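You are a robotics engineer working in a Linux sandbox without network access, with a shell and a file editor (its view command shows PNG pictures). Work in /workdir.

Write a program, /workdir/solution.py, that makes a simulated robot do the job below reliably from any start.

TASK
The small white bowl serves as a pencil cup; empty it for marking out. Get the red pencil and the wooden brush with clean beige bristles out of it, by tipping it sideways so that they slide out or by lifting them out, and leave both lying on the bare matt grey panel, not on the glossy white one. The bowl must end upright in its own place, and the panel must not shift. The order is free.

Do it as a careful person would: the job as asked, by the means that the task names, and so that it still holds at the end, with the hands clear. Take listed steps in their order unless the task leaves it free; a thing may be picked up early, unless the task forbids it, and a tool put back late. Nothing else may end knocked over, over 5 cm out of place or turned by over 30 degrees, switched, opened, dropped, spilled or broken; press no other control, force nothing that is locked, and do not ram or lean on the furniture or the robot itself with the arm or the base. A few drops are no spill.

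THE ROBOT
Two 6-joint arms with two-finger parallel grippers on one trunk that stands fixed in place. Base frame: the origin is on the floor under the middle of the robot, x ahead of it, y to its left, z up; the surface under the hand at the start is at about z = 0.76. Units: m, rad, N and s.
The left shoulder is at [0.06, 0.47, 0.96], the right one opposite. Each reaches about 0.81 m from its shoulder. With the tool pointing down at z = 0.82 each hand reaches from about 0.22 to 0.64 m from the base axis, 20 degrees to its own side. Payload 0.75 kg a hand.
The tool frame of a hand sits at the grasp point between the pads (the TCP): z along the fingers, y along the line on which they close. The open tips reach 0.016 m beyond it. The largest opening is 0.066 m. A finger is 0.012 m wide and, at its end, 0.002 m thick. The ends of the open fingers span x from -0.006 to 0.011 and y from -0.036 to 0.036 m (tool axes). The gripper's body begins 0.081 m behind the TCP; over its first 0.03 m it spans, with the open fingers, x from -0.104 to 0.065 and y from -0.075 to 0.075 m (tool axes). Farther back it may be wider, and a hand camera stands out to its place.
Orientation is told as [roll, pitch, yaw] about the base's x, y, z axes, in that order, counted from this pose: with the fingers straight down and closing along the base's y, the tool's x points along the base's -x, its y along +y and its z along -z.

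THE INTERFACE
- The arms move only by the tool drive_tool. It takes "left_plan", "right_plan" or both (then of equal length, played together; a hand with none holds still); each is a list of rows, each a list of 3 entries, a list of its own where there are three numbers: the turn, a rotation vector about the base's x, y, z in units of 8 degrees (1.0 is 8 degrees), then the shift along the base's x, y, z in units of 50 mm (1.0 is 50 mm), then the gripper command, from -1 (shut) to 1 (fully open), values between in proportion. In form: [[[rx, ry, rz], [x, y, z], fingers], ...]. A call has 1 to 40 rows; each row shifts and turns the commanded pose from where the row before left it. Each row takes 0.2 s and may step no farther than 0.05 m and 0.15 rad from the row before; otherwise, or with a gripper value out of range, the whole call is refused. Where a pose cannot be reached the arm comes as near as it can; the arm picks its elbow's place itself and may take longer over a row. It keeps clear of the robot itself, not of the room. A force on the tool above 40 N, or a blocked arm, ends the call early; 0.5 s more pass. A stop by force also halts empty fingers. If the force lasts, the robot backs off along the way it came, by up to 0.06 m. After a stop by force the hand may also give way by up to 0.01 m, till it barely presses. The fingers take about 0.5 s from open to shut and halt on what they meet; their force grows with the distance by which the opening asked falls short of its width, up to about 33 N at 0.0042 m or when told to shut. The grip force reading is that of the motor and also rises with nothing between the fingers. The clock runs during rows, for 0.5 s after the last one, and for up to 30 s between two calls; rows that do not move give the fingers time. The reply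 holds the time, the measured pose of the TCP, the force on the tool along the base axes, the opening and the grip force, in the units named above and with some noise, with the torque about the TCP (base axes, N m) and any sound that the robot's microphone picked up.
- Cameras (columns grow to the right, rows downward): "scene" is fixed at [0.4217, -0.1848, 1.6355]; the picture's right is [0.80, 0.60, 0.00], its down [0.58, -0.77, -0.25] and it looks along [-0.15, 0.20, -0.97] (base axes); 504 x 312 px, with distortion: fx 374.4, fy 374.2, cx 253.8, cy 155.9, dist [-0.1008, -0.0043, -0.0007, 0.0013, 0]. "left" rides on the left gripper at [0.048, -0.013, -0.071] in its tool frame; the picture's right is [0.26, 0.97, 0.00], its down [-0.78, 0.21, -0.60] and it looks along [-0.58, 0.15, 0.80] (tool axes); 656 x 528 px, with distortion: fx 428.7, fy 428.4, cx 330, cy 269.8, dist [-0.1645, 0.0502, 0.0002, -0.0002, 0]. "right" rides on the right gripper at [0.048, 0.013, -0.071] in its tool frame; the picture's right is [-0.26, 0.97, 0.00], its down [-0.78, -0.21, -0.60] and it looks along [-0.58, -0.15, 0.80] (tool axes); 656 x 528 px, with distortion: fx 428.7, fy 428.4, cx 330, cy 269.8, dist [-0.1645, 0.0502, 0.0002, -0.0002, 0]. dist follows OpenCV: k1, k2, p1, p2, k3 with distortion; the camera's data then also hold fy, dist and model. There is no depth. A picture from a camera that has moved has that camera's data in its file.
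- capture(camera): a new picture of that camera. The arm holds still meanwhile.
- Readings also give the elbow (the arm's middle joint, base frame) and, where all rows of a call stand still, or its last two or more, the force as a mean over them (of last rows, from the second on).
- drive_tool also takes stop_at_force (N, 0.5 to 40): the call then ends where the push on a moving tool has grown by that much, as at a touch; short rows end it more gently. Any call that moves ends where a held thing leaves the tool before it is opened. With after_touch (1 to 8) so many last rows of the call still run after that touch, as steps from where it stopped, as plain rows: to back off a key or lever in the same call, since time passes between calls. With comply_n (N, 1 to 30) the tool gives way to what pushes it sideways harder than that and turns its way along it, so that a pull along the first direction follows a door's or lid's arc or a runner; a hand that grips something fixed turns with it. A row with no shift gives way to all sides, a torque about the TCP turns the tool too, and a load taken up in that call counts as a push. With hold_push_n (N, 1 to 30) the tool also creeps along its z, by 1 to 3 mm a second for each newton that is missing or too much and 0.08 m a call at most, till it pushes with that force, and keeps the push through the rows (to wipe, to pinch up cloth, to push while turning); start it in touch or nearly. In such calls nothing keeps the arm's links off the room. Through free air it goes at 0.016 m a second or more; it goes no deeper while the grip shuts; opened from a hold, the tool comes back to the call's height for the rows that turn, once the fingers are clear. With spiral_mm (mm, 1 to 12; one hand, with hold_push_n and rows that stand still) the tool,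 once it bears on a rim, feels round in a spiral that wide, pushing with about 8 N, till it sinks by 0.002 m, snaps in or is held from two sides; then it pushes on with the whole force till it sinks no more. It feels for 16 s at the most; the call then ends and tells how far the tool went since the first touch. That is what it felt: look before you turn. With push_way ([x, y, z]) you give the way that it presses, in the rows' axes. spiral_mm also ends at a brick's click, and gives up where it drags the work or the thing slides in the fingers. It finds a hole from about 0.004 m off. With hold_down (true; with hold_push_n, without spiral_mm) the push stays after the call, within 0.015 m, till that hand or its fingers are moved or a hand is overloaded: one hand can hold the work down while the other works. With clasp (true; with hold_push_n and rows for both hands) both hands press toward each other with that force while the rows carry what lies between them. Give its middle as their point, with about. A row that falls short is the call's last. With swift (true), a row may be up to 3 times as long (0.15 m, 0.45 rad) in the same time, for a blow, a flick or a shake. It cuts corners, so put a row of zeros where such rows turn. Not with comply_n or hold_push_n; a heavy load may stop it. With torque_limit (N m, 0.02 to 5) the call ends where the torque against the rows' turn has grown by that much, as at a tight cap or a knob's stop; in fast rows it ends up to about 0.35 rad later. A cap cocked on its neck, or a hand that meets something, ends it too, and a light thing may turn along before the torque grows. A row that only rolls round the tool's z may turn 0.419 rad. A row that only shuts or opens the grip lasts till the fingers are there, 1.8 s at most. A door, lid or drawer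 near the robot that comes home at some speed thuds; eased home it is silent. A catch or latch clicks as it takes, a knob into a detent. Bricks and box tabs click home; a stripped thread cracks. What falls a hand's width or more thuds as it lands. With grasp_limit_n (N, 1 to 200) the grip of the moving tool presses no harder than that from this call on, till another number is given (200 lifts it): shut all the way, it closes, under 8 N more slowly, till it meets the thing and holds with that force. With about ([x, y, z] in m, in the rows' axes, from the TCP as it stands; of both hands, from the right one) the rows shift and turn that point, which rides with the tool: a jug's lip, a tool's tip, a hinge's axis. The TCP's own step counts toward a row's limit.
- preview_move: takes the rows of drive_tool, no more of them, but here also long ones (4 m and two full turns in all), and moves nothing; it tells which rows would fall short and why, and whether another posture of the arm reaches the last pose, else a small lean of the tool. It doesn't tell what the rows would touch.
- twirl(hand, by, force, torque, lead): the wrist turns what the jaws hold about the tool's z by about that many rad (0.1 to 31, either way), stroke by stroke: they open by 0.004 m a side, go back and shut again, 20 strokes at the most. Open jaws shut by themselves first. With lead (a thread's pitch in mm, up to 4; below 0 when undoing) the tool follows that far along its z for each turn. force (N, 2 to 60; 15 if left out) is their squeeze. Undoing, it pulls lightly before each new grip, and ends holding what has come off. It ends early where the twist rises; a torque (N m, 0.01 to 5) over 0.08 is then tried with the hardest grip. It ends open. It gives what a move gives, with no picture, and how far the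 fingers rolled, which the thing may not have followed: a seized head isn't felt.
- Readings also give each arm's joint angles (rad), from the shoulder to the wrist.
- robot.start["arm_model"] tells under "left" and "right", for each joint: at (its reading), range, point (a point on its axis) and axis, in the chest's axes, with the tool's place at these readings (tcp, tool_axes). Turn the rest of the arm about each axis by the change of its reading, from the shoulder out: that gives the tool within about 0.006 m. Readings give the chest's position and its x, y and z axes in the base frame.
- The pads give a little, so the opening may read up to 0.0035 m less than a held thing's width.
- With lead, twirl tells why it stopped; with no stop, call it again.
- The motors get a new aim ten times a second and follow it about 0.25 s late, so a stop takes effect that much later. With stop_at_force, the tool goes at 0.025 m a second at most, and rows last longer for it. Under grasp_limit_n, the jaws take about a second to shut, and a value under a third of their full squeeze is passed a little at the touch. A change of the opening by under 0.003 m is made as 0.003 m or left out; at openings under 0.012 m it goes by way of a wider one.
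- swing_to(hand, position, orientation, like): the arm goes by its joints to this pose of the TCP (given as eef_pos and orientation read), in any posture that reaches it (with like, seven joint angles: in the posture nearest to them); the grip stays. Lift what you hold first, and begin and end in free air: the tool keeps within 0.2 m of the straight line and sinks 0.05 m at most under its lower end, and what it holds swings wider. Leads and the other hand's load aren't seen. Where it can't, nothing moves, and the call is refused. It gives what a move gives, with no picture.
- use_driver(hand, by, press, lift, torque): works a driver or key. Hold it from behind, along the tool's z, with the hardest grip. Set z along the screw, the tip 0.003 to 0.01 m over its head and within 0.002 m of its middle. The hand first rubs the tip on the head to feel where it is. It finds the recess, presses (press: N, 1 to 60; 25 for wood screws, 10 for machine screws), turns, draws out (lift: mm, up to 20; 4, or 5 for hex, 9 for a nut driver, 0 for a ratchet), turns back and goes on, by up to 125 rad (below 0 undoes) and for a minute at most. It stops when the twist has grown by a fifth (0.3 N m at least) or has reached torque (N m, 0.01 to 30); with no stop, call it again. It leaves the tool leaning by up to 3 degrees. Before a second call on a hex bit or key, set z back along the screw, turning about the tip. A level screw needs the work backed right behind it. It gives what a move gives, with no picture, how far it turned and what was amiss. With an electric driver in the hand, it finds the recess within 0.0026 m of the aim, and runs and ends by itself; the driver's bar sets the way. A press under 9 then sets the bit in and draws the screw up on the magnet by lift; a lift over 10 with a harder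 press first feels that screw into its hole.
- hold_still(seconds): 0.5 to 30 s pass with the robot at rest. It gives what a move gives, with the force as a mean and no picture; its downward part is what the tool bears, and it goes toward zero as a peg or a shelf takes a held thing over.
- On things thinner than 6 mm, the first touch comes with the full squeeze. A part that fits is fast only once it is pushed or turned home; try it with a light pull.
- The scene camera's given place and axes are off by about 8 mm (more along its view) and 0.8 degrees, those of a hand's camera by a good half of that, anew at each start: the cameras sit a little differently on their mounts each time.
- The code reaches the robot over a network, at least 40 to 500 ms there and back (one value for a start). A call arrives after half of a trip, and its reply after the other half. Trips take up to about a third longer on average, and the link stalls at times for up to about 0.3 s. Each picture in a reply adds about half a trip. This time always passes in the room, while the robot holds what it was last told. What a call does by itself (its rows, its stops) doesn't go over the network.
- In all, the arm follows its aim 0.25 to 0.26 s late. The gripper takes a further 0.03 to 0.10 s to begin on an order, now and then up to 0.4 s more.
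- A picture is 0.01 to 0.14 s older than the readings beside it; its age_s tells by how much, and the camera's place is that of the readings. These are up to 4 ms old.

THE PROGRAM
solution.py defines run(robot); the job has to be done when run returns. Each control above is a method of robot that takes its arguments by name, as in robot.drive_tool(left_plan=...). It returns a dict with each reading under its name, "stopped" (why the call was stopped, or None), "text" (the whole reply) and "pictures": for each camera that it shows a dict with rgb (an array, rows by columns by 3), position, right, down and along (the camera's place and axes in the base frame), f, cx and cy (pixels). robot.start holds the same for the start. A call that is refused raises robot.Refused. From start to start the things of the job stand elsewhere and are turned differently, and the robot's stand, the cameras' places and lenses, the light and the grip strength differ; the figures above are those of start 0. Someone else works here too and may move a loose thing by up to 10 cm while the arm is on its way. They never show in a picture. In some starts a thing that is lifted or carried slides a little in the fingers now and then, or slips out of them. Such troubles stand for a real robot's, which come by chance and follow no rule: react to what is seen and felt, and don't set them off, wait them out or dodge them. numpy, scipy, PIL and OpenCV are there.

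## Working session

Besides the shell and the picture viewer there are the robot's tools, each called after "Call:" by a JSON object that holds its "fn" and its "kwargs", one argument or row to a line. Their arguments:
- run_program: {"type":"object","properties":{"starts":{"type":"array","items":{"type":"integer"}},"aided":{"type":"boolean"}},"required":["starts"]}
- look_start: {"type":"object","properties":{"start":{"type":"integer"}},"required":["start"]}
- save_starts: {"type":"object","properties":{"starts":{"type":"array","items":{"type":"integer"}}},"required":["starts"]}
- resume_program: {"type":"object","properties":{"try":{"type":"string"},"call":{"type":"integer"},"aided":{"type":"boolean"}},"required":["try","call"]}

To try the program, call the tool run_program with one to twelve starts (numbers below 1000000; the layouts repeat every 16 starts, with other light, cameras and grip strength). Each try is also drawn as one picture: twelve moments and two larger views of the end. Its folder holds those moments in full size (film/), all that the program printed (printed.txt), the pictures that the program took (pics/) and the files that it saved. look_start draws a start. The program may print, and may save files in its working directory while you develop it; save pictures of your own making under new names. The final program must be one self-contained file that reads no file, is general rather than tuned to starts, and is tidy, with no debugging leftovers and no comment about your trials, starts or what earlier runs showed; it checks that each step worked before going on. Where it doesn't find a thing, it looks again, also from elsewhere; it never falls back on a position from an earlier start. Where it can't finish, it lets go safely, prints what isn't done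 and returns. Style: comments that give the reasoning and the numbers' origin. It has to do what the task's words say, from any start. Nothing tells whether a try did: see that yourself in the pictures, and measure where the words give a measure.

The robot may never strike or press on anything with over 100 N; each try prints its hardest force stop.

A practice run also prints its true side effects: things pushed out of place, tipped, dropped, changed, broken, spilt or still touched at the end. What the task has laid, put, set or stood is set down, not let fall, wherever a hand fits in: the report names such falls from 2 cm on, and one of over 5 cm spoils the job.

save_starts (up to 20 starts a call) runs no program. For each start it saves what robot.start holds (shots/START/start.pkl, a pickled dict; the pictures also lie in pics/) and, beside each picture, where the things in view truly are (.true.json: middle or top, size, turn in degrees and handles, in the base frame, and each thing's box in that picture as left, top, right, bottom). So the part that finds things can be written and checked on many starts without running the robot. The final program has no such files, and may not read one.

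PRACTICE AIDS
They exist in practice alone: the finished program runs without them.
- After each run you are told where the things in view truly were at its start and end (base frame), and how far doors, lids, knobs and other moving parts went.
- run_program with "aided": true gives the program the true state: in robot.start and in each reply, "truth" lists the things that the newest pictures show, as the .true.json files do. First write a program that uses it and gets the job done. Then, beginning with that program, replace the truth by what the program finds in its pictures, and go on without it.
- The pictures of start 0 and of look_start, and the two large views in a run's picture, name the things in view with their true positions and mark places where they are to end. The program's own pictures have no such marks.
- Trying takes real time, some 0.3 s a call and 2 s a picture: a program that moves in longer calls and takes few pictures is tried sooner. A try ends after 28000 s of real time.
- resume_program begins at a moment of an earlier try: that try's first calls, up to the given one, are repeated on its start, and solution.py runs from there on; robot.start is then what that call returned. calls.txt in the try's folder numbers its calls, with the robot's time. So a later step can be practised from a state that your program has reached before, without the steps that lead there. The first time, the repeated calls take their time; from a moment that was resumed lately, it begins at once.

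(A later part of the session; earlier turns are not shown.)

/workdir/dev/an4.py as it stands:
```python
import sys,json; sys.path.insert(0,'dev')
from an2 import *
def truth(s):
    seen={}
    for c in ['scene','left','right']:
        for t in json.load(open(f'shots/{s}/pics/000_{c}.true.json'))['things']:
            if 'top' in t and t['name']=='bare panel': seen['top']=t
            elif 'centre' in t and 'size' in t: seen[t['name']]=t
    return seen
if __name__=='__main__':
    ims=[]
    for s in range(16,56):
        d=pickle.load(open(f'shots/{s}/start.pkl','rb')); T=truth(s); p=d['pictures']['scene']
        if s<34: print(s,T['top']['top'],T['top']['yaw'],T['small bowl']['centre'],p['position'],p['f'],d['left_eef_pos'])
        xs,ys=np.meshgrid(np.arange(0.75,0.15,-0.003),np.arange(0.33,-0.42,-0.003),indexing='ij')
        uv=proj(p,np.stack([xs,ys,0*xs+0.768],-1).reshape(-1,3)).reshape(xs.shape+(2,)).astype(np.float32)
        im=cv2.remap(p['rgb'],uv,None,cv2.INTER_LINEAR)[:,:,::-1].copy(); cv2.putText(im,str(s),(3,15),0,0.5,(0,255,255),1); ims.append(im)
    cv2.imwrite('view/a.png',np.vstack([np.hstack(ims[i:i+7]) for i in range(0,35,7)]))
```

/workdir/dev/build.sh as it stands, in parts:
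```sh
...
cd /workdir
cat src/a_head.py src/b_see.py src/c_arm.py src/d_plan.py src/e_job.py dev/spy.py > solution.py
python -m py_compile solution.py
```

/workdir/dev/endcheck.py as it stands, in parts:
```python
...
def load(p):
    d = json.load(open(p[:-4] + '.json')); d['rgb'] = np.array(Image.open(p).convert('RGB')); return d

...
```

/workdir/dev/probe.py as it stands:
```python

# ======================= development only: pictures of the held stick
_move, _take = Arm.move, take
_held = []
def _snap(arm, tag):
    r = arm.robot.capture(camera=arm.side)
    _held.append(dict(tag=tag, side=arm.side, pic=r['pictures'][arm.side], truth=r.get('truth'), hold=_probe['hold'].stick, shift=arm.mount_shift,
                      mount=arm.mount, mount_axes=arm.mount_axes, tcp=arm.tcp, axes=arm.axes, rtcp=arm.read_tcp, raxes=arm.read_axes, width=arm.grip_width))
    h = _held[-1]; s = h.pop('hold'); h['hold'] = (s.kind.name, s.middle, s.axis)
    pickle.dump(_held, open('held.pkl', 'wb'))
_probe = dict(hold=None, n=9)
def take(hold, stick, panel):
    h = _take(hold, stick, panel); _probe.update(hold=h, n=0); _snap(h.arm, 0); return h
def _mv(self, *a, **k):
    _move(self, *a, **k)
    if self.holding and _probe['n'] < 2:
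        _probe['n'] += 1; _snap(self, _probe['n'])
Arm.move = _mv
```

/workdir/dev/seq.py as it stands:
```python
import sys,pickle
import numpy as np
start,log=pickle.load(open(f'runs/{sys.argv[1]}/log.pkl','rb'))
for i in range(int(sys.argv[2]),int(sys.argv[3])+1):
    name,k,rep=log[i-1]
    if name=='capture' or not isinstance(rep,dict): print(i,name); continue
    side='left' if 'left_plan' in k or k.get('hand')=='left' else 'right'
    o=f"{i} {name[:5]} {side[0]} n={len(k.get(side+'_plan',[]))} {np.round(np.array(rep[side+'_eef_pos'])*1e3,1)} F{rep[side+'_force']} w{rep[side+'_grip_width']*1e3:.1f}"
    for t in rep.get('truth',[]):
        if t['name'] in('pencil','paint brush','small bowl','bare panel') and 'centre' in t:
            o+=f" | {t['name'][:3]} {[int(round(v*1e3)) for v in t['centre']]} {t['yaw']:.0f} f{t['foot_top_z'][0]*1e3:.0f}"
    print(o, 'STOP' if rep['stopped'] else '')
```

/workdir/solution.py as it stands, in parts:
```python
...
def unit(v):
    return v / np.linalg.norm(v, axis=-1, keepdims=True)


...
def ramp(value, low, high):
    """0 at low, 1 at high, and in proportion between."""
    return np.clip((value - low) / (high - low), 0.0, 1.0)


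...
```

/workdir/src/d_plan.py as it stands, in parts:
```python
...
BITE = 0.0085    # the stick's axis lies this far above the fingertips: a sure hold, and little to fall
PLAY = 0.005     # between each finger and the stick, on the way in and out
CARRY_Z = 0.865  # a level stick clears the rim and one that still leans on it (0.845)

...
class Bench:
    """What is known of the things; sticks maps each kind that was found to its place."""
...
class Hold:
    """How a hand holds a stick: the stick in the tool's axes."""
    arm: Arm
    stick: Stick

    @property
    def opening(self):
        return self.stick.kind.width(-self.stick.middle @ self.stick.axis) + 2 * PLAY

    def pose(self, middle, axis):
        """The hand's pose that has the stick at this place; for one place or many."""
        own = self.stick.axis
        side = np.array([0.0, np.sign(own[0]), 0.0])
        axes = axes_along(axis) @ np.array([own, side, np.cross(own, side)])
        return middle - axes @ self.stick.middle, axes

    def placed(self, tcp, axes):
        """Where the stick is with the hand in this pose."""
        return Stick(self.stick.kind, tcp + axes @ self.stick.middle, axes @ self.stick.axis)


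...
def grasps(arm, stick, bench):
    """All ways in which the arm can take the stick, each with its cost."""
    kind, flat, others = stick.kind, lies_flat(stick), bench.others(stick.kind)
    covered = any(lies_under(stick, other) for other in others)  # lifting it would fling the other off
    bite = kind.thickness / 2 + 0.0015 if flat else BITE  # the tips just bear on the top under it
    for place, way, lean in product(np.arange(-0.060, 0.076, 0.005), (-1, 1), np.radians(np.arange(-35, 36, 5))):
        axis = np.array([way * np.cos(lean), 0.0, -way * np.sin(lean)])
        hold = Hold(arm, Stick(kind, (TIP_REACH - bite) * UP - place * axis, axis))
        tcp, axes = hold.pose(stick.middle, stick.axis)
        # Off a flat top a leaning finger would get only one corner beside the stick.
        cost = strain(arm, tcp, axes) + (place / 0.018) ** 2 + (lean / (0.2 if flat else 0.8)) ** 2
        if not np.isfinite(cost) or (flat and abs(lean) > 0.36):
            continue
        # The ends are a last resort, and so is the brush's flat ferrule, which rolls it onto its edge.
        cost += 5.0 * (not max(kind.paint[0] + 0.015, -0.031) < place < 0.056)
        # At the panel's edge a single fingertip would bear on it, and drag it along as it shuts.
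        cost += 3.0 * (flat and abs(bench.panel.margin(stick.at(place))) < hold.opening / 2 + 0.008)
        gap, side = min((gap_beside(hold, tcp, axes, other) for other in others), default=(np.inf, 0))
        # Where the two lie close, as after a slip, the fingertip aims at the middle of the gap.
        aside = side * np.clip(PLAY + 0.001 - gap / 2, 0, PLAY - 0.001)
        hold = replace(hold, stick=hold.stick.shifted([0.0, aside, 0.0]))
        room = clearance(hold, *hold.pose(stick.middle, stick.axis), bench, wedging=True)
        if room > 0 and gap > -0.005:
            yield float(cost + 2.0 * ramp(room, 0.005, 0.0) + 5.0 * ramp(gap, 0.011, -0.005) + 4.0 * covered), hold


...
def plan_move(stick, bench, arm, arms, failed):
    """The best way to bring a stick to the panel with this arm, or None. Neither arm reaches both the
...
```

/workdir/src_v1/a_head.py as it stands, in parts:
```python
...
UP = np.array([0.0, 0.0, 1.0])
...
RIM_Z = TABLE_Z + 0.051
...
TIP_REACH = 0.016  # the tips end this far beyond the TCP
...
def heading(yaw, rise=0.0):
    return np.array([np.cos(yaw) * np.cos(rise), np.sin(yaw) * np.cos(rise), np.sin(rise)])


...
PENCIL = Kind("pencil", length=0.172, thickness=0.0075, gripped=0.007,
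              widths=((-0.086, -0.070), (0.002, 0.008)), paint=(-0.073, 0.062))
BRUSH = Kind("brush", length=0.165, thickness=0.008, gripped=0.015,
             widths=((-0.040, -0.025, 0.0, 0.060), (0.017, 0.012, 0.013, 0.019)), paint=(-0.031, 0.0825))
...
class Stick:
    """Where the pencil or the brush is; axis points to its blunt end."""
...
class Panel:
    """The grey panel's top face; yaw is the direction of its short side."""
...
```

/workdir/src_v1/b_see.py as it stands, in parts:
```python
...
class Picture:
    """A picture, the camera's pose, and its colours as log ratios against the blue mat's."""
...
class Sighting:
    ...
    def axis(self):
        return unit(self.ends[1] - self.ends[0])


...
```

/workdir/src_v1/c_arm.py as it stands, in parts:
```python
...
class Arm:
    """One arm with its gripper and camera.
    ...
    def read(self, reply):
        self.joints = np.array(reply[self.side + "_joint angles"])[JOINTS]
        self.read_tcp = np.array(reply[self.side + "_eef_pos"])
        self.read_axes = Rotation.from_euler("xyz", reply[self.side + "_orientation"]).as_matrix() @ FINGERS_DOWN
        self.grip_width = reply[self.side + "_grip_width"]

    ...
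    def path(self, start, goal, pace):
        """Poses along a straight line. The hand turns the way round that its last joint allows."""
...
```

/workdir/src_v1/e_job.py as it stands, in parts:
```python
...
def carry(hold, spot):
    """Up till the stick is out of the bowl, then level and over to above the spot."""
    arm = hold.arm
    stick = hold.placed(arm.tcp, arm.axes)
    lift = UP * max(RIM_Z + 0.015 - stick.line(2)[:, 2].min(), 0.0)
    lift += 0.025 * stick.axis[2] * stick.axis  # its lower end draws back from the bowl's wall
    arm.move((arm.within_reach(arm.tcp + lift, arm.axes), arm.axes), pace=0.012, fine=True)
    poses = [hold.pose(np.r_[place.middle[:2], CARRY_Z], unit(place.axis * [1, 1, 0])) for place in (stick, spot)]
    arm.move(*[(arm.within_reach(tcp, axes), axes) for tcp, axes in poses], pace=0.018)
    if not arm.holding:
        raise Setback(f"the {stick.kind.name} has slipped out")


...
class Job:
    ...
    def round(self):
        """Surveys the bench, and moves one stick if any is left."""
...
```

```bash
cd /workdir && python dev/seq.py 026_start999999 55 69; python - <<'E'
import pickle
start,log=pickle.load(open('runs/026_start999999/log.pkl','rb'))
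for i in (63,64,65):
    print(i,log[i-1][1] if len(str(log[i-1][1]))<600 else '...'); print(log[i-1][2]['text'][:900])
E
```

```text
55 drive l n=1 [434.4 181.3 828.1] F[-5.4, 4.1, 3.2] w5.6 | pen [434, 149, 810] -90 f779 | pai [394, -150, 772] -76 f767 | sma [450, 110, 786] -90 f760 | bar [415, -138, 764] 35 f760 
56 capture
57 drive l n=8 [435.3 188.6 882.3] F[-1.8, 0.6, -9.0] w6.0 | pen [435, 162, 851] -90 f793 | pai [394, -150, 772] -76 f767 | sma [450, 110, 786] -90 f760 
58 capture
59 drive l n=20 [426.  -80.4 871. ] F[-19.1, 24.7, -1.7] w6.0 | pen [435, -115, 848] -75 f813 | pai [394, -150, 772] -76 f767 | bar [415, -138, 764] 35 f760 | sma [450, 110, 786] -90 f760 
60 capture
61 drive l n=4 [426.2 -81.3 822.3] F[4.0, -3.9, 5.4] w6.0 | pen [434, -116, 800] -75 f765 | pai [394, -150, 772] -76 f767 | bar [415, -138, 764] 35 f760 | sma [450, 110, 786] -90 f760 
62 drive l n=4 [425.7 -81.9 805.1] F[4.2, -6.1, 5.1] w5.6 | pen [434, -118, 788] -75 f764 | pai [394, -150, 772] -76 f767 | bar [415, -138, 764] 35 f760 | sma [450, 110, 786] -90 f760 
63 drive l n=4 [428.  -83.7 798.1] F[-19.6, 24.6, 3.0] w5.6 | pen [436, -120, 783] -76 f765 | pai [394, -150, 772] -76 f767 | bar [415, -138, 764] 35 f760 | sma [450, 110, 786] -90 f760 
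64 drive l n=3 [427.1 -80.5 789.2] F[9.1, -12.5, 5.9] w5.6 | pen [435, -118, 777] -76 f766 | pai [394, -150, 772] -76 f767 | bar [415, -138, 764] 35 f760 | sma [450, 110, 786] -90 f760 
65 drive l n=1 [428.3 -80.5 791. ] F[0.1, -0.4, 0.1] w12.4 | pen [431, -115, 772] -82 f767 | pai [373, -139, 772] -86 f768 | bar [416, -141, 764] 35 f760 | sma [450, 110, 786] -90 f760 STOP
66 drive l n=7 [428.4 -82.4 922.8] F[-0.2, 0.9, -7.8] w18.4 | pen [431, -115, 772] -82 f767 | pai [373, -139, 772] -86 f767 | bar [416, -141, 764] 35 f760 | sma [450, 110, 786] -90 f760 
67 drive l n=20 [ 312.   463.8 1025.7] F[11.7, -0.1, 2.7] w66.0 | pen [431, -115, 772] -82 f767 | pai [373, -139, 772] -86 f767 
68 swing l n=0 [ 309.1  469.7 1001.5] F[1.7, -1.5, 6.7] w66.0 | pen [431, -115, 772] -82 f767 | pai [373, -139, 772] -86 f767 
69 capture
63 {'left_plan': [[[-0.06764292075240913, -0.06231006664890607, 0.002975918448866302], [0.06471537076576106, -0.05043070376512193, 0.007942102686839814], -1.0], [[0.002794545249761894, -0.002764275656103258, 0.012704431928022666], [0.020779674550918115, 0.0011099502288408614, -0.07890549135895597], -1.0], [[0.0, 0.0, 0.0], [0.0, 0.0, 0.0], -1.0], [[0.0, 0.0, 0.0], [0.0, 0.0, 0.0], -1.0]]}
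time: 102.5
left_eef_pos: [0.428, -0.0837, 0.7981]
left_orientation: [-0.042, -0.458, -1.25]
left_force: [-19.6, 24.6, 3.0]
left_mean force: [-19.25, 24.47, 3.53]
left_ft_torque: [-0.41, -0.21, 0.09]
left_grip_width: 0.0056
left_grip_force: 33.1
left_joint angles: [0.93, 1.073, 0.0, 0.747, 0.227, 0.911, -0.431]
left_elbow: [0.2339, 0.236, 1.0509]
right_eef_pos: [0.3087, -0.4701, 0.9971]
right_orientation: [0.002, 0.009, 0.004]
right_force: [-0.7, 0.4, 0.2]
right_mean force: [-0.61, 0.05, -0.29]
right_ft_torque: [0.01, -0.01, 0.02]
right_grip_width: 0.066
right_grip_force: 0.1
right_joint angles: [-0.002, -0.333, 0.0, 2.128, 0.002, 1.358, -0.007]
right_elbow: [0.0181, -0.4701, 1.2629]
left joints allow a turn about the tool's z of: [2.618, -3.491]
chest position: [-0.0002, 0.0001, 0.96]
chest axes: [[1.0, 0.0, 0.0], [0.0, 1.0, 0.0], [0.0, 0.0, 1.0]]
64 {'left_plan': [[[0.09669483695139015, 0.0641929716543315, 0.010130694077147664], [-0.0480290617235235, 0.08254182014636346, -0.21802369641185537], -1.0], [[0.0, 0.0, 0.0], [0.0, 0.0, 0.0], -1.0], [[0.0, 0.0, 0.0], [0.0, 0.0, 0.0], -1.0]]}
time: 103.8
left_eef_pos: [0.4271, -0.0805, 0.7892]
left_orientation: [-0.045, -0.454, -1.248]
left_force: [9.1, -12.5, 5.9]
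left_mean force: [9.29, -13.1, 5.73]
left_ft_torque: [0.2, 0.27, -0.03]
left_grip_width: 0.0056
left_grip_force: 33.0
left_joint angles: [0.929, 1.075, 0.0, 0.773, 0.236, 0.888, -0.443]
left_elbow: [0.2351, 0.236, 1.0503]
right_eef_pos: [0.3087, -0.4701, 0.9971]
right_orientation: [0.002, 0.009, 0.004]
right_force: [-0.7, 1.0, 0.0]
right_mean force: [-0.16, -0.05, 0.29]
right_ft_torque: [0.02, 0.02, 0.01]
right_grip_width: 0.066
right_grip_force: 0.0
right_joint angles: [-0.002, -0.333, 0.0, 2.128, 0.002, 1.358, -0.007]
right_elbow: [0.0181, -0.4701, 1.2629]
left joints allow a turn about the tool's z of: [2.618, -3.491]
chest position: [-0.0003, 0.0001, 0.96]
chest axes: [[1.0, 0.0, 0.0001], [0.0, 1.0, 0.0], [-0.0001, 0.0, 1.0]]
65 {'left_plan': [[[0.0, 0.0, 0.0], [0.0, 0.0, 0.0], np.float64(-0.4545454545454545)]]}
time: 104.8
left_eef_pos: [0.4283, -0.0805, 0.791]
left_orientation: [-0.037, -0.455, -1.259]
left_force: [0.1, -0.4, 0.1]
left_mean force: [8.31, -10.84, 7.88]
left_ft_torque: [0.08, 0.02, 0.0]
left_grip_width: 0.0124
left_grip_force: 0.0
left_joint angles: [0.927, 1.072, 0.0, 0.773, 0.232, 0.888, -0.45]
left_elbow: [0.2351, 0.2361, 1.0509]
right_eef_pos: [0.3087, -0.4701, 0.9971]
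right_orientation: [0.002, 0.009, 0.004]
right_force: [-0.4, 0.6, 0.3]
right_mean force: [-0.56, -0.06, 0.28]
right_ft_torque: [0.04, 0.01, 0.0]
right_grip_width: 0.066
right_grip_force: 0.1
right_joint angles: [-0.002, -0.333, 0.0, 2.128, 0.002, 1.358, -0.007]
right_elbow: [0.0181, -0.4701, 1.2629]
left joints allow a turn about the tool's z of: [2.618, -3.491]
chest position: [-0.0002, 0.0001, 0.96]
chest axes: [[1.0, 0.0, 0.0], [0.0, 1.0, 0.0], [0.0, 0.0, 1.0]]
stops so far: 1, the hardest at 40 N
stopped i
```

```bash
cd /workdir && python dev/seq.py 026_start16 55 69; python dev/seq.py 026_start10 22 37
```

```text
55 drive l n=1 [435.3 192.9 832.6] F[1.5, -1.4, 4.8] w6.0 | pen [434, 148, 810] -88 f778 | pai [336, -97, 772] -5 f767 | sma [450, 110, 786] -89 f760 | bar [348, -121, 764] -70 f760 
56 capture
57 drive l n=7 [435.8 201.  878.7] F[-0.1, -1.2, -9.3] w6.0 | pen [435, 162, 845] -88 f792 | pai [336, -97, 772] -5 f767 | sma [450, 110, 786] -89 f760 | bar [348, -121, 764] -70 f760 
58 capture
59 drive l n=30 [ 304.1 -115.8  869.5] F[-6.3, 32.7, -1.0] w5.6 | pen [343, -131, 855] -11 f825 | pai [336, -97, 772] -5 f767 | bar [348, -121, 764] -70 f760 | sma [450, 110, 786] -89 f760 
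60 capture
61 drive l n=4 [ 304.4 -116.1  819.2] F[1.7, -7.2, 4.9] w5.6 | pen [343, -132, 804] -11 f775 | pai [336, -97, 772] -5 f767 | bar [348, -121, 764] -70 f760 | sma [450, 110, 786] -89 f760 
62 drive l n=4 [ 304.1 -116.4  803.9] F[0.8, -2.1, 5.0] w5.6 | pen [343, -132, 791] -11 f764 | pai [336, -97, 772] -5 f767 | bar [348, -121, 764] -70 f760 | sma [450, 110, 786] -89 f760 
63 drive l n=4 [ 303.8 -115.3  792.3] F[-6.9, 28.5, 5.0] w5.6 | pen [343, -132, 783] -11 f765 | pai [336, -97, 772] -5 f767 | bar [348, -121, 764] -70 f760 | sma [450, 110, 786] -89 f760 
64 drive l n=3 [ 304.8 -119.9  791.8] F[-1.4, 1.0, 4.5] w5.6 | pen [344, -137, 783] -12 f765 | pai [336, -97, 772] -5 f767 | bar [348, -121, 764] -70 f760 | sma [450, 110, 786] -89 f760 
65 drive l n=4 [ 305.4 -119.4  791.7] F[1.8, -9.0, -8.0] w5.6 | pen [345, -136, 783] -11 f765 | pai [336, -97, 772] -5 f767 | bar [348, -121, 764] -70 f760 | sma [450, 110, 786] -89 f760 
66 drive l n=1 [ 305.5 -119.5  792.1] F[0.4, -7.2, -7.4] w18.4 | pen [344, -136, 772] -12 f766 | pai [336, -97, 772] -5 f767 | bar [348, -121, 764] -70 f760 | sma [450, 110, 786] -89 f760 
67 drive l n=5 [ 291.1 -117.   818.8] F[8.7, -33.8, -5.8] w18.4 | pen [344, -136, 772] -12 f766 | pai [336, -97, 772] -5 f767 | bar [348, -121, 764] -70 f760 | sma [450, 110, 786] -89 f760 
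68 drive l n=4 [ 289.7 -113.9  902.5] F[0.2, 1.7, -8.7] w18.4 | pen [344, -136, 772] -12 f766 | pai [336, -97, 772] -5 f767 | bar [348, -121, 764] -70 f760 | sma [450, 110, 786] -89 f760 
69 drive l n=21 [ 309.7  468.9 1001.7] F[-10.4, -0.5, -6.9] w66.0 | pen [344, -136, 772] -12 f766 | pai [336, -97, 772] -5 f767 | bar [348, -121, 764] -70 f760 | sma [450, 110, 786] -89 f760 
22 drive r n=4 [427.   74.5 812.7] F[-18.5, -24.9, 3.5] w18.0 | pen [435, 99, 810] -90 f778 | pai [460, 99, 809] -93 f776 | sma [450, 60, 786] -90 f760 | bar [429, -172, 764] -156 f760 
23 drive r n=3 [426.4  77.9 808.5] F[-20.7, -26.9, 2.2] w18.0 | pen [435, 99, 810] -90 f778 | pai [460, 99, 809] -93 f776 | sma [450, 60, 786] -90 f760 | bar [429, -172, 764] -156 f760 
24 drive r n=1 [427.   78.8 808.7] F[-20.9, -27.3, 2.4] w6.1 | pen [434, 100, 810] -89 f778 | pai [460, 99, 809] -93 f776 | sma [450, 60, 786] -90 f760 | bar [429, -172, 764] -156 f760 
25 capture
26 drive r n=8 [427.   87.1 855.2] F[-2.2, -3.6, -8.6] w5.4 | pen [433, 110, 846] -89 f832 | pai [460, 99, 809] -93 f776 | sma [450, 60, 786] -90 f760 | bar [429, -172, 764] -156 f760 
27 capture
28 drive r n=17 [ 452.3 -186.   879.1] F[18.4, 13.3, -2.5] w5.4 | pen [452, -166, 860] -86 f832 | pai [460, 99, 809] -93 f776 | bar [429, -172, 764] -156 f760 | sma [450, 60, 786] -90 f760 
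29 capture
30 drive r n=5 [ 453.  -187.   822.6] F[3.3, 2.9, 6.4] w5.4 | pen [454, -168, 803] -86 f775 | pai [460, 99, 809] -93 f776 | bar [429, -172, 764] -156 f760 | sma [450, 60, 786] -90 f760 
31 drive r n=5 [ 453.7 -187.2  806.5] F[1.5, 1.1, 7.4] w5.4 | pen [454, -168, 789] -86 f766 | pai [460, 99, 809] -93 f776 | bar [429, -172, 764] -156 f760 | sma [450, 60, 786] -90 f760 
32 drive r n=4 [ 454.  -187.1  797. ] F[3.3, 1.9, 7.4] w5.4 | pen [455, -168, 782] -86 f766 | pai [460, 99, 809] -93 f776 | bar [429, -172, 764] -156 f760 | sma [450, 60, 786] -90 f760 
33 drive r n=3 [ 453.8 -187.6  790.7] F[4.3, 2.3, 7.0] w5.4 | pen [455, -168, 777] -86 f766 | pai [460, 99, 809] -93 f776 | bar [429, -172, 764] -156 f760 | sma [450, 60, 786] -90 f760 
34 drive r n=1 [ 452.7 -188.   788.4] F[0.6, -0.6, 5.0] w18.4 | pen [454, -168, 772] -86 f767 | pai [460, 99, 809] -93 f776 | bar [429, -172, 764] -156 f760 | sma [450, 60, 786] -90 f760 
35 drive r n=6 [ 451.5 -192.7  816.4] F[13.0, 9.8, -9.0] w18.4 | pen [454, -168, 772] -86 f767 | pai [460, 99, 809] -93 f776 | bar [429, -172, 764] -156 f760 | sma [450, 60, 786] -90 f760 
36 drive r n=5 [ 452.5 -193.8  907.8] F[-0.9, -1.6, -9.5] w18.4 | pen [454, -168, 772] -86 f767 | pai [460, 99, 809] -93 f776 | bar [429, -172, 764] -156 f760 | sma [450, 60, 786] -90 f760 
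37 drive r n=13 [ 311.  -470.4 1005.2] F[14.3, 0.4, 2.7] w65.9 | pen [454, -168, 772] -86 f767 | pai [460, 99, 809] -93 f776 
```

```bash
cd /workdir && cat > dev/t_plan2.py <<'E'
import sys,json,pickle,time,glob; sys.path.insert(0,'dev')
exec(''.join(open(f'src/{n}.py').read() for n in ('a_head','b_see','c_arm','d_plan')))
from an4 import truth
np.set_printoptions(precision=3,suppress=True,linewidth=200)
class Fake: pass
for n in map(int,sys.argv[1:]):
    rob=Fake(); rob.start=pickle.load(open(f'shots/{n}/start.pkl','rb')); T=truth(n)
    arms=[Arm(rob,s) for s in ('left','right')]
    sc=Picture(rob.start['pictures']['scene']); sc.warm[sc.hidden]=0; sc.yellow[sc.hidden]=0; sc.light[sc.hidden]=0; sc.hidden[:]=False
    pan=Panel(np.array(T['top']['top']),np.radians(T['bare panel']['yaw'])); bowl=np.r_[T['small bowl']['centre'][:2],RIM_Z]
    sticks={k:Stick(k,np.array(T[m]['centre']),heading(np.radians(T[m]['yaw']+180),0.345)) for k,m in ((PENCIL,'pencil'),(BRUSH,'paint brush'))}
    b=Bench(sc,pan,bowl,sticks)
    print(n,'panel',pan.middle,np.degrees(pan.yaw),'bowl',bowl,[s.middle for s in sticks.values()],[a.shoulder for a in arms])
    for s in sticks.values():
      for a in arms:
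        g=sorted(grasps(a,s,b),key=lambda x:x[0])
        d=lambda h:f"p={((TIP_REACH-BITE)*UP-h.stick.middle)@h.stick.axis*1e3:.0f} w{np.sign(h.stick.axis[0]):.0f} ln{np.degrees(np.arcsin(h.stick.axis[2])):.0f}"
        p=plan_move(s,b,a,arms,[])
        print('  ',s.kind.name,a.side,[f'{c:.1f} {d(h)}' for c,h in g[:3]],'->',p and (round(p.cost,1),d(p.hold),p.final))
E
python dev/t_plan2.py 2 4 5 6 7 8
```

```text
2 panel [ 0.465 -0.208  0.768] -107.0 bowl [0.5   0.01  0.811] [array([0.485, 0.049, 0.81 ]), array([0.51 , 0.049, 0.809])] [array([0.06, 0.47, 0.96]), array([ 0.06, -0.47,  0.96])]
   pencil left ['2.6 p=-20 w1 ln-35', '2.7 p=-10 w1 ln-30', '2.9 p=-20 w-1 ln-35'] -> (np.float64(6.0), 'p=-10 w1 ln-30', False)
   pencil right ['1.9 p=-15 w-1 ln10', '2.1 p=-15 w-1 ln15', '2.1 p=-15 w1 ln10'] -> (np.float64(2.2), 'p=-15 w-1 ln10', True)
   brush left ['5.6 p=40 w1 ln-25', '5.7 p=40 w1 ln-30', '5.8 p=35 w1 ln-30'] -> (np.float64(8.7), 'p=40 w1 ln-25', False)
   brush right ['7.7 p=-20 w-1 ln15', '8.0 p=-20 w1 ln15', '8.4 p=-25 w-1 ln15'] -> (np.float64(7.9), 'p=-20 w-1 ln15', True)
4 panel [ 0.437 -0.152  0.768] -145.0 bowl [0.5   0.16  0.811] [array([0.485, 0.199, 0.81 ]), array([0.51 , 0.199, 0.809])] [array([0.06, 0.47, 0.96]), array([ 0.06, -0.47,  0.96])]
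   pencil left ['0.9 p=-15 w1 ln-10', '0.9 p=-15 w1 ln-15', '0.9 p=-15 w1 ln-5'] -> (np.float64(7.0), 'p=-15 w1 ln-5', False)
   pencil right [] -> None
   brush left ['0.5 p=-10 w1 ln-10', '0.6 p=-10 w1 ln-5', '0.7 p=-10 w1 ln-15'] -> (np.float64(5.5), 'p=-10 w1 ln-10', False)
   brush right [] -> None
5 panel [ 0.419 -0.128  0.768] -109.0 bowl [0.5   0.16  0.811] [array([0.485, 0.199, 0.81 ]), array([0.51 , 0.199, 0.809])] [array([0.06, 0.47, 0.96]), array([ 0.06, -0.47,  0.96])]
   pencil left ['0.9 p=-15 w1 ln-10', '0.9 p=-15 w1 ln-15', '0.9 p=-15 w1 ln-5'] -> (np.float64(4.9), 'p=-15 w1 ln-5', False)
   pencil right [] -> None
   brush left ['0.5 p=-10 w1 ln-10', '0.6 p=-10 w1 ln-5', '0.7 p=-10 w1 ln-15'] -> (np.float64(4.2), 'p=-15 w1 ln-35', True)
   brush right [] -> None
6 panel [ 0.362 -0.15   0.768] -96.00000000000001 bowl [0.45  0.06  0.811] [array([0.435, 0.099, 0.81 ]), array([0.46 , 0.099, 0.809])] [array([0.06, 0.47, 0.96]), array([ 0.06, -0.47,  0.96])]
   pencil left ['0.9 p=-15 w1 ln-15', '0.9 p=-15 w1 ln-10', '1.0 p=-15 w1 ln-20'] -> (np.float64(4.7), 'p=-15 w1 ln-10', False)
   pencil right ['2.1 p=-15 w-1 ln15', '2.4 p=-20 w-1 ln10', '2.4 p=-15 w1 ln15'] -> (np.float64(2.5), 'p=-15 w-1 ln15', True)
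   brush left ['0.7 p=-10 w1 ln-10', '0.7 p=-10 w1 ln-15', '0.9 p=-10 w1 ln-20'] -> (np.float64(4.2), 'p=-15 w1 ln-35', True)
   brush right ['7.7 p=-20 w-1 ln15', '8.0 p=-20 w1 ln15', '8.4 p=-25 w-1 ln15'] -> (np.float64(7.9), 'p=-20 w-1 ln15', True)
7 panel [ 0.321 -0.14   0.768] 168.0 bowl [0.45  0.06  0.811] [array([0.435, 0.099, 0.81 ]), array([0.46 , 0.099, 0.809])] [array([0.06, 0.47, 0.96]), array([ 0.06, -0.47,  0.96])]
   pencil left ['0.9 p=-15 w1 ln-15', '0.9 p=-15 w1 ln-10', '1.0 p=-15 w1 ln-20'] -> (np.float64(3.3), 'p=-15 w1 ln-25', True)
   pencil right ['2.1 p=-15 w-1 ln15', '2.4 p=-20 w-1 ln10', '2.4 p=-15 w1 ln15'] -> (np.float64(2.5), 'p=-15 w-1 ln15', True)
   brush left ['0.7 p=-10 w1 ln-10', '0.7 p=-10 w1 ln-15', '0.9 p=-10 w1 ln-20'] -> (np.float64(2.6), 'p=-15 w1 ln-25', True)
   brush right ['7.7 p=-20 w-1 ln15', '8.0 p=-20 w1 ln15', '8.4 p=-25 w-1 ln15'] -> (np.float64(8.0), 'p=-20 w-1 ln15', True)
8 panel [ 0.352 -0.099  0.768] 152.0 bowl [0.45  0.11  0.811] [array([0.435, 0.149, 0.81 ]), array([0.46 , 0.149, 0.809])] [array([0.06, 0.47, 0.96]), array([ 0.06, -0.47,  0.96])]
   pencil left ['0.9 p=-15 w1 ln-10', '0.9 p=-15 w1 ln-15', '0.9 p=-15 w1 ln-5'] -> (np.float64(2.5), 'p=-15 w1 ln-20', True)
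   pencil right [] -> None
   brush left ['0.5 p=-10 w1 ln-10', '0.6 p=-10 w1 ln-5', '0.7 p=-10 w1 ln-15'] -> (np.float64(1.9), 'p=-10 w1 ln-15', True)
   brush right [] -> None
```

```bash
cd /workdir && python - <<'E'
import re
p='src/d_plan.py'; s=open(p).read()
s=s.replace('''CARRY_Z = 0.865  # a level stick clears the rim and one that still leans on it (0.845)''','''CLEAR_Z = 0.865  # a TCP this high clears all things; the tallest is a stick that leans on the rim (0.845)''')
s=s.replace('CARRY_Z','CLEAR_Z')
s=s.replace('''    def pose(self, middle, axis):
        """The hand's pose that has''','''    @property
    def droop(self):
        """How far below the fingers an end may come if the stick slides in them. It sinks by a centimetre
        and swings: by up to 25 degrees if held at its middle, and by more the longer its weight's lever."""
        lever = abs(self.stick.middle @ self.stick.axis)
        return 0.012 + (self.stick.kind.length / 2 + lever) * np.sin(min(0.45 + 12 * lever, np.pi / 2))

    def pose(self, middle, axis):
        """The hand's pose that has''')
s=s.replace('''np.arange(-0.060, 0.076, 0.005)''','''np.arange(-0.060, 0.066, 0.005)''')
s=s.replace('''        # Off a flat top a leaning finger would get only one corner beside the stick.
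        cost = strain''','''        # Held far from its middle, a stick swings down as soon as it slides in the fingers.
        # Off a flat top a leaning finger would get only one corner beside the stick.
        cost = strain''')
s=s.replace('''        # The ends are a last resort, and so is the brush's flat ferrule, which rolls it onto its edge.
        cost += 5.0 * (not max(kind.paint[0] + 0.015, -0.031) < place < 0.056)
''','''        # Where the paint ends the brush's flat ferrule begins, which would roll it onto its edge.
        cost += 5.0 * ramp(place, kind.paint[0] + 0.015, kind.paint[0])
''')
open(p,'w').write(s)
p='src/e_job.py'; s=open(p).read()
s=s.replace('''    poses = [hold.pose(np.r_[place.middle[:2], CARRY_Z], unit(place.axis * [1, 1, 0])) for place in (stick, spot)]''','''    height = RIM_Z + 0.01 + hold.droop
    poses = [hold.pose(np.r_[place.middle[:2], height], unit(place.axis * [1, 1, 0])) for place in (stick, spot)]''')
s=s.replace('CARRY_Z','CLEAR_Z')
open(p,'w').write(s)
E
grep -n CARRY_Z -r src dev/*.py | grep -v final_v1; python dev/t_plan.py 0 2>/dev/null; dev/build.sh && cat dev/probe.py >> solution.py && python -m py_compile solution.py
```

```text
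 0 | bru l mat c=3.2 p=-10 w1 y0 ln 10/10 m-125 1s | bru r panel c=0.0 p=-0 w-1 y0 ln 0/0 m18 2s | pen l mat c=3.5 p=-15 w1 y0 ln 15/5 m-127 1s | pen r panel c=0.2 p=-0 w-1 y0 ln 0/0 m15 1s
 1 | bru r panel c=1.4 p=-10 w-1 y0 ln 25/5 m18 1s | pen r panel c=1.5 p=-15 w-1 y0 ln 20/0 m15 1s
 2 | pen r panel c=2.2 p=-15 w-1 y0 ln 30/10 m15 1s | bru r panel c=4.3 p=-20 w-1 y0 ln 35/15 m18 0s
 3 | bru r panel c=1.4 p=-10 w-1 y0 ln 25/5 m18 1s | pen r panel c=1.5 p=-15 w-1 y0 ln 20/0 m15 1s
 4 | bru l mat c=5.5 p=-10 w1 y0 ln 10/10 m-103 2s | bru r panel c=0.4 p=-0 w-1 y0 ln 5/5 m18 2s | pen l mat c=7.0 p=-15 w1 y0 ln 15/5 m-245 1s | pen r panel c=0.8 p=0 w1 y0 ln 5/5 m15 1s
 5 | bru l panel c=4.2 p=-15 w1 y0 ln 15/35 m18 1s | pen l mat c=4.9 p=-15 w1 y0 ln 15/5 m-127 1s | pen r panel c=0.4 p=-0 w-1 y0 ln 0/0 m15 1s
 6 | pen r panel c=2.5 p=-15 w-1 y0 ln 35/15 m15 1s | bru r panel c=4.3 p=-20 w-1 y0 ln 35/15 m16 1s
 7 | pen r panel c=2.5 p=-15 w-1 y0 ln 35/15 m15 1s | bru l panel c=1.8 p=-15 w1 y0 ln 5/25 m16 0s
 8 | bru l panel c=1.9 p=-10 w1 y0 ln 5/15 m16 1s | pen l panel c=3.5 p=-20 w1 y0 ln 10/30 m15 1s
 9 | bru l panel c=1.5 p=-10 w1 y0 ln 0/20 m18 1s | pen l panel c=1.5 p=-15 w1 y0 ln 5/15 m15 0s
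10 | pen r panel c=2.5 p=-15 w-1 y0 ln 35/15 m15 1s | bru l mat c=3.3 p=-10 w1 y0 ln 10/10 m-186 1s | bru r panel c=0.1 p=-0 w-1 y0 ln 0/0 m18 1s
11 | bru r panel c=1.4 p=-10 w-1 y0 ln 25/5 m18 1s | pen r panel c=1.5 p=-15 w-1 y0 ln 20/0 m15 1s
12 | pen r panel c=2.5 p=-15 w-1 y0 ln 35/15 m15 1s | bru l panel c=2.6 p=-10 w1 y0 ln 5/25 m13 0s
13 | bru r panel c=1.4 p=-10 w-1 y0 ln 25/5 m18 1s | pen r panel c=1.5 p=-15 w-1 y0 ln 20/nan m15 1s
14 | bru r panel c=1.4 p=-10 w-1 y0 ln 25/5 m18 1s | pen r panel c=1.5 p=-15 w-1 y0 ln 20/nan m15 1s
15 | bru l mat c=3.1 p=-10 w1 y0 ln 10/10 m-159 2s | bru r panel c=0.1 p=-0 w-1 y0 ln 0/nan m18 2s | pen l mat c=3.5 p=-15 w1 y0 ln 10/10 m-165 1s | pen r panel c=0.3 p=-0 w-1 y0 ln 0/nan m15 1s
```

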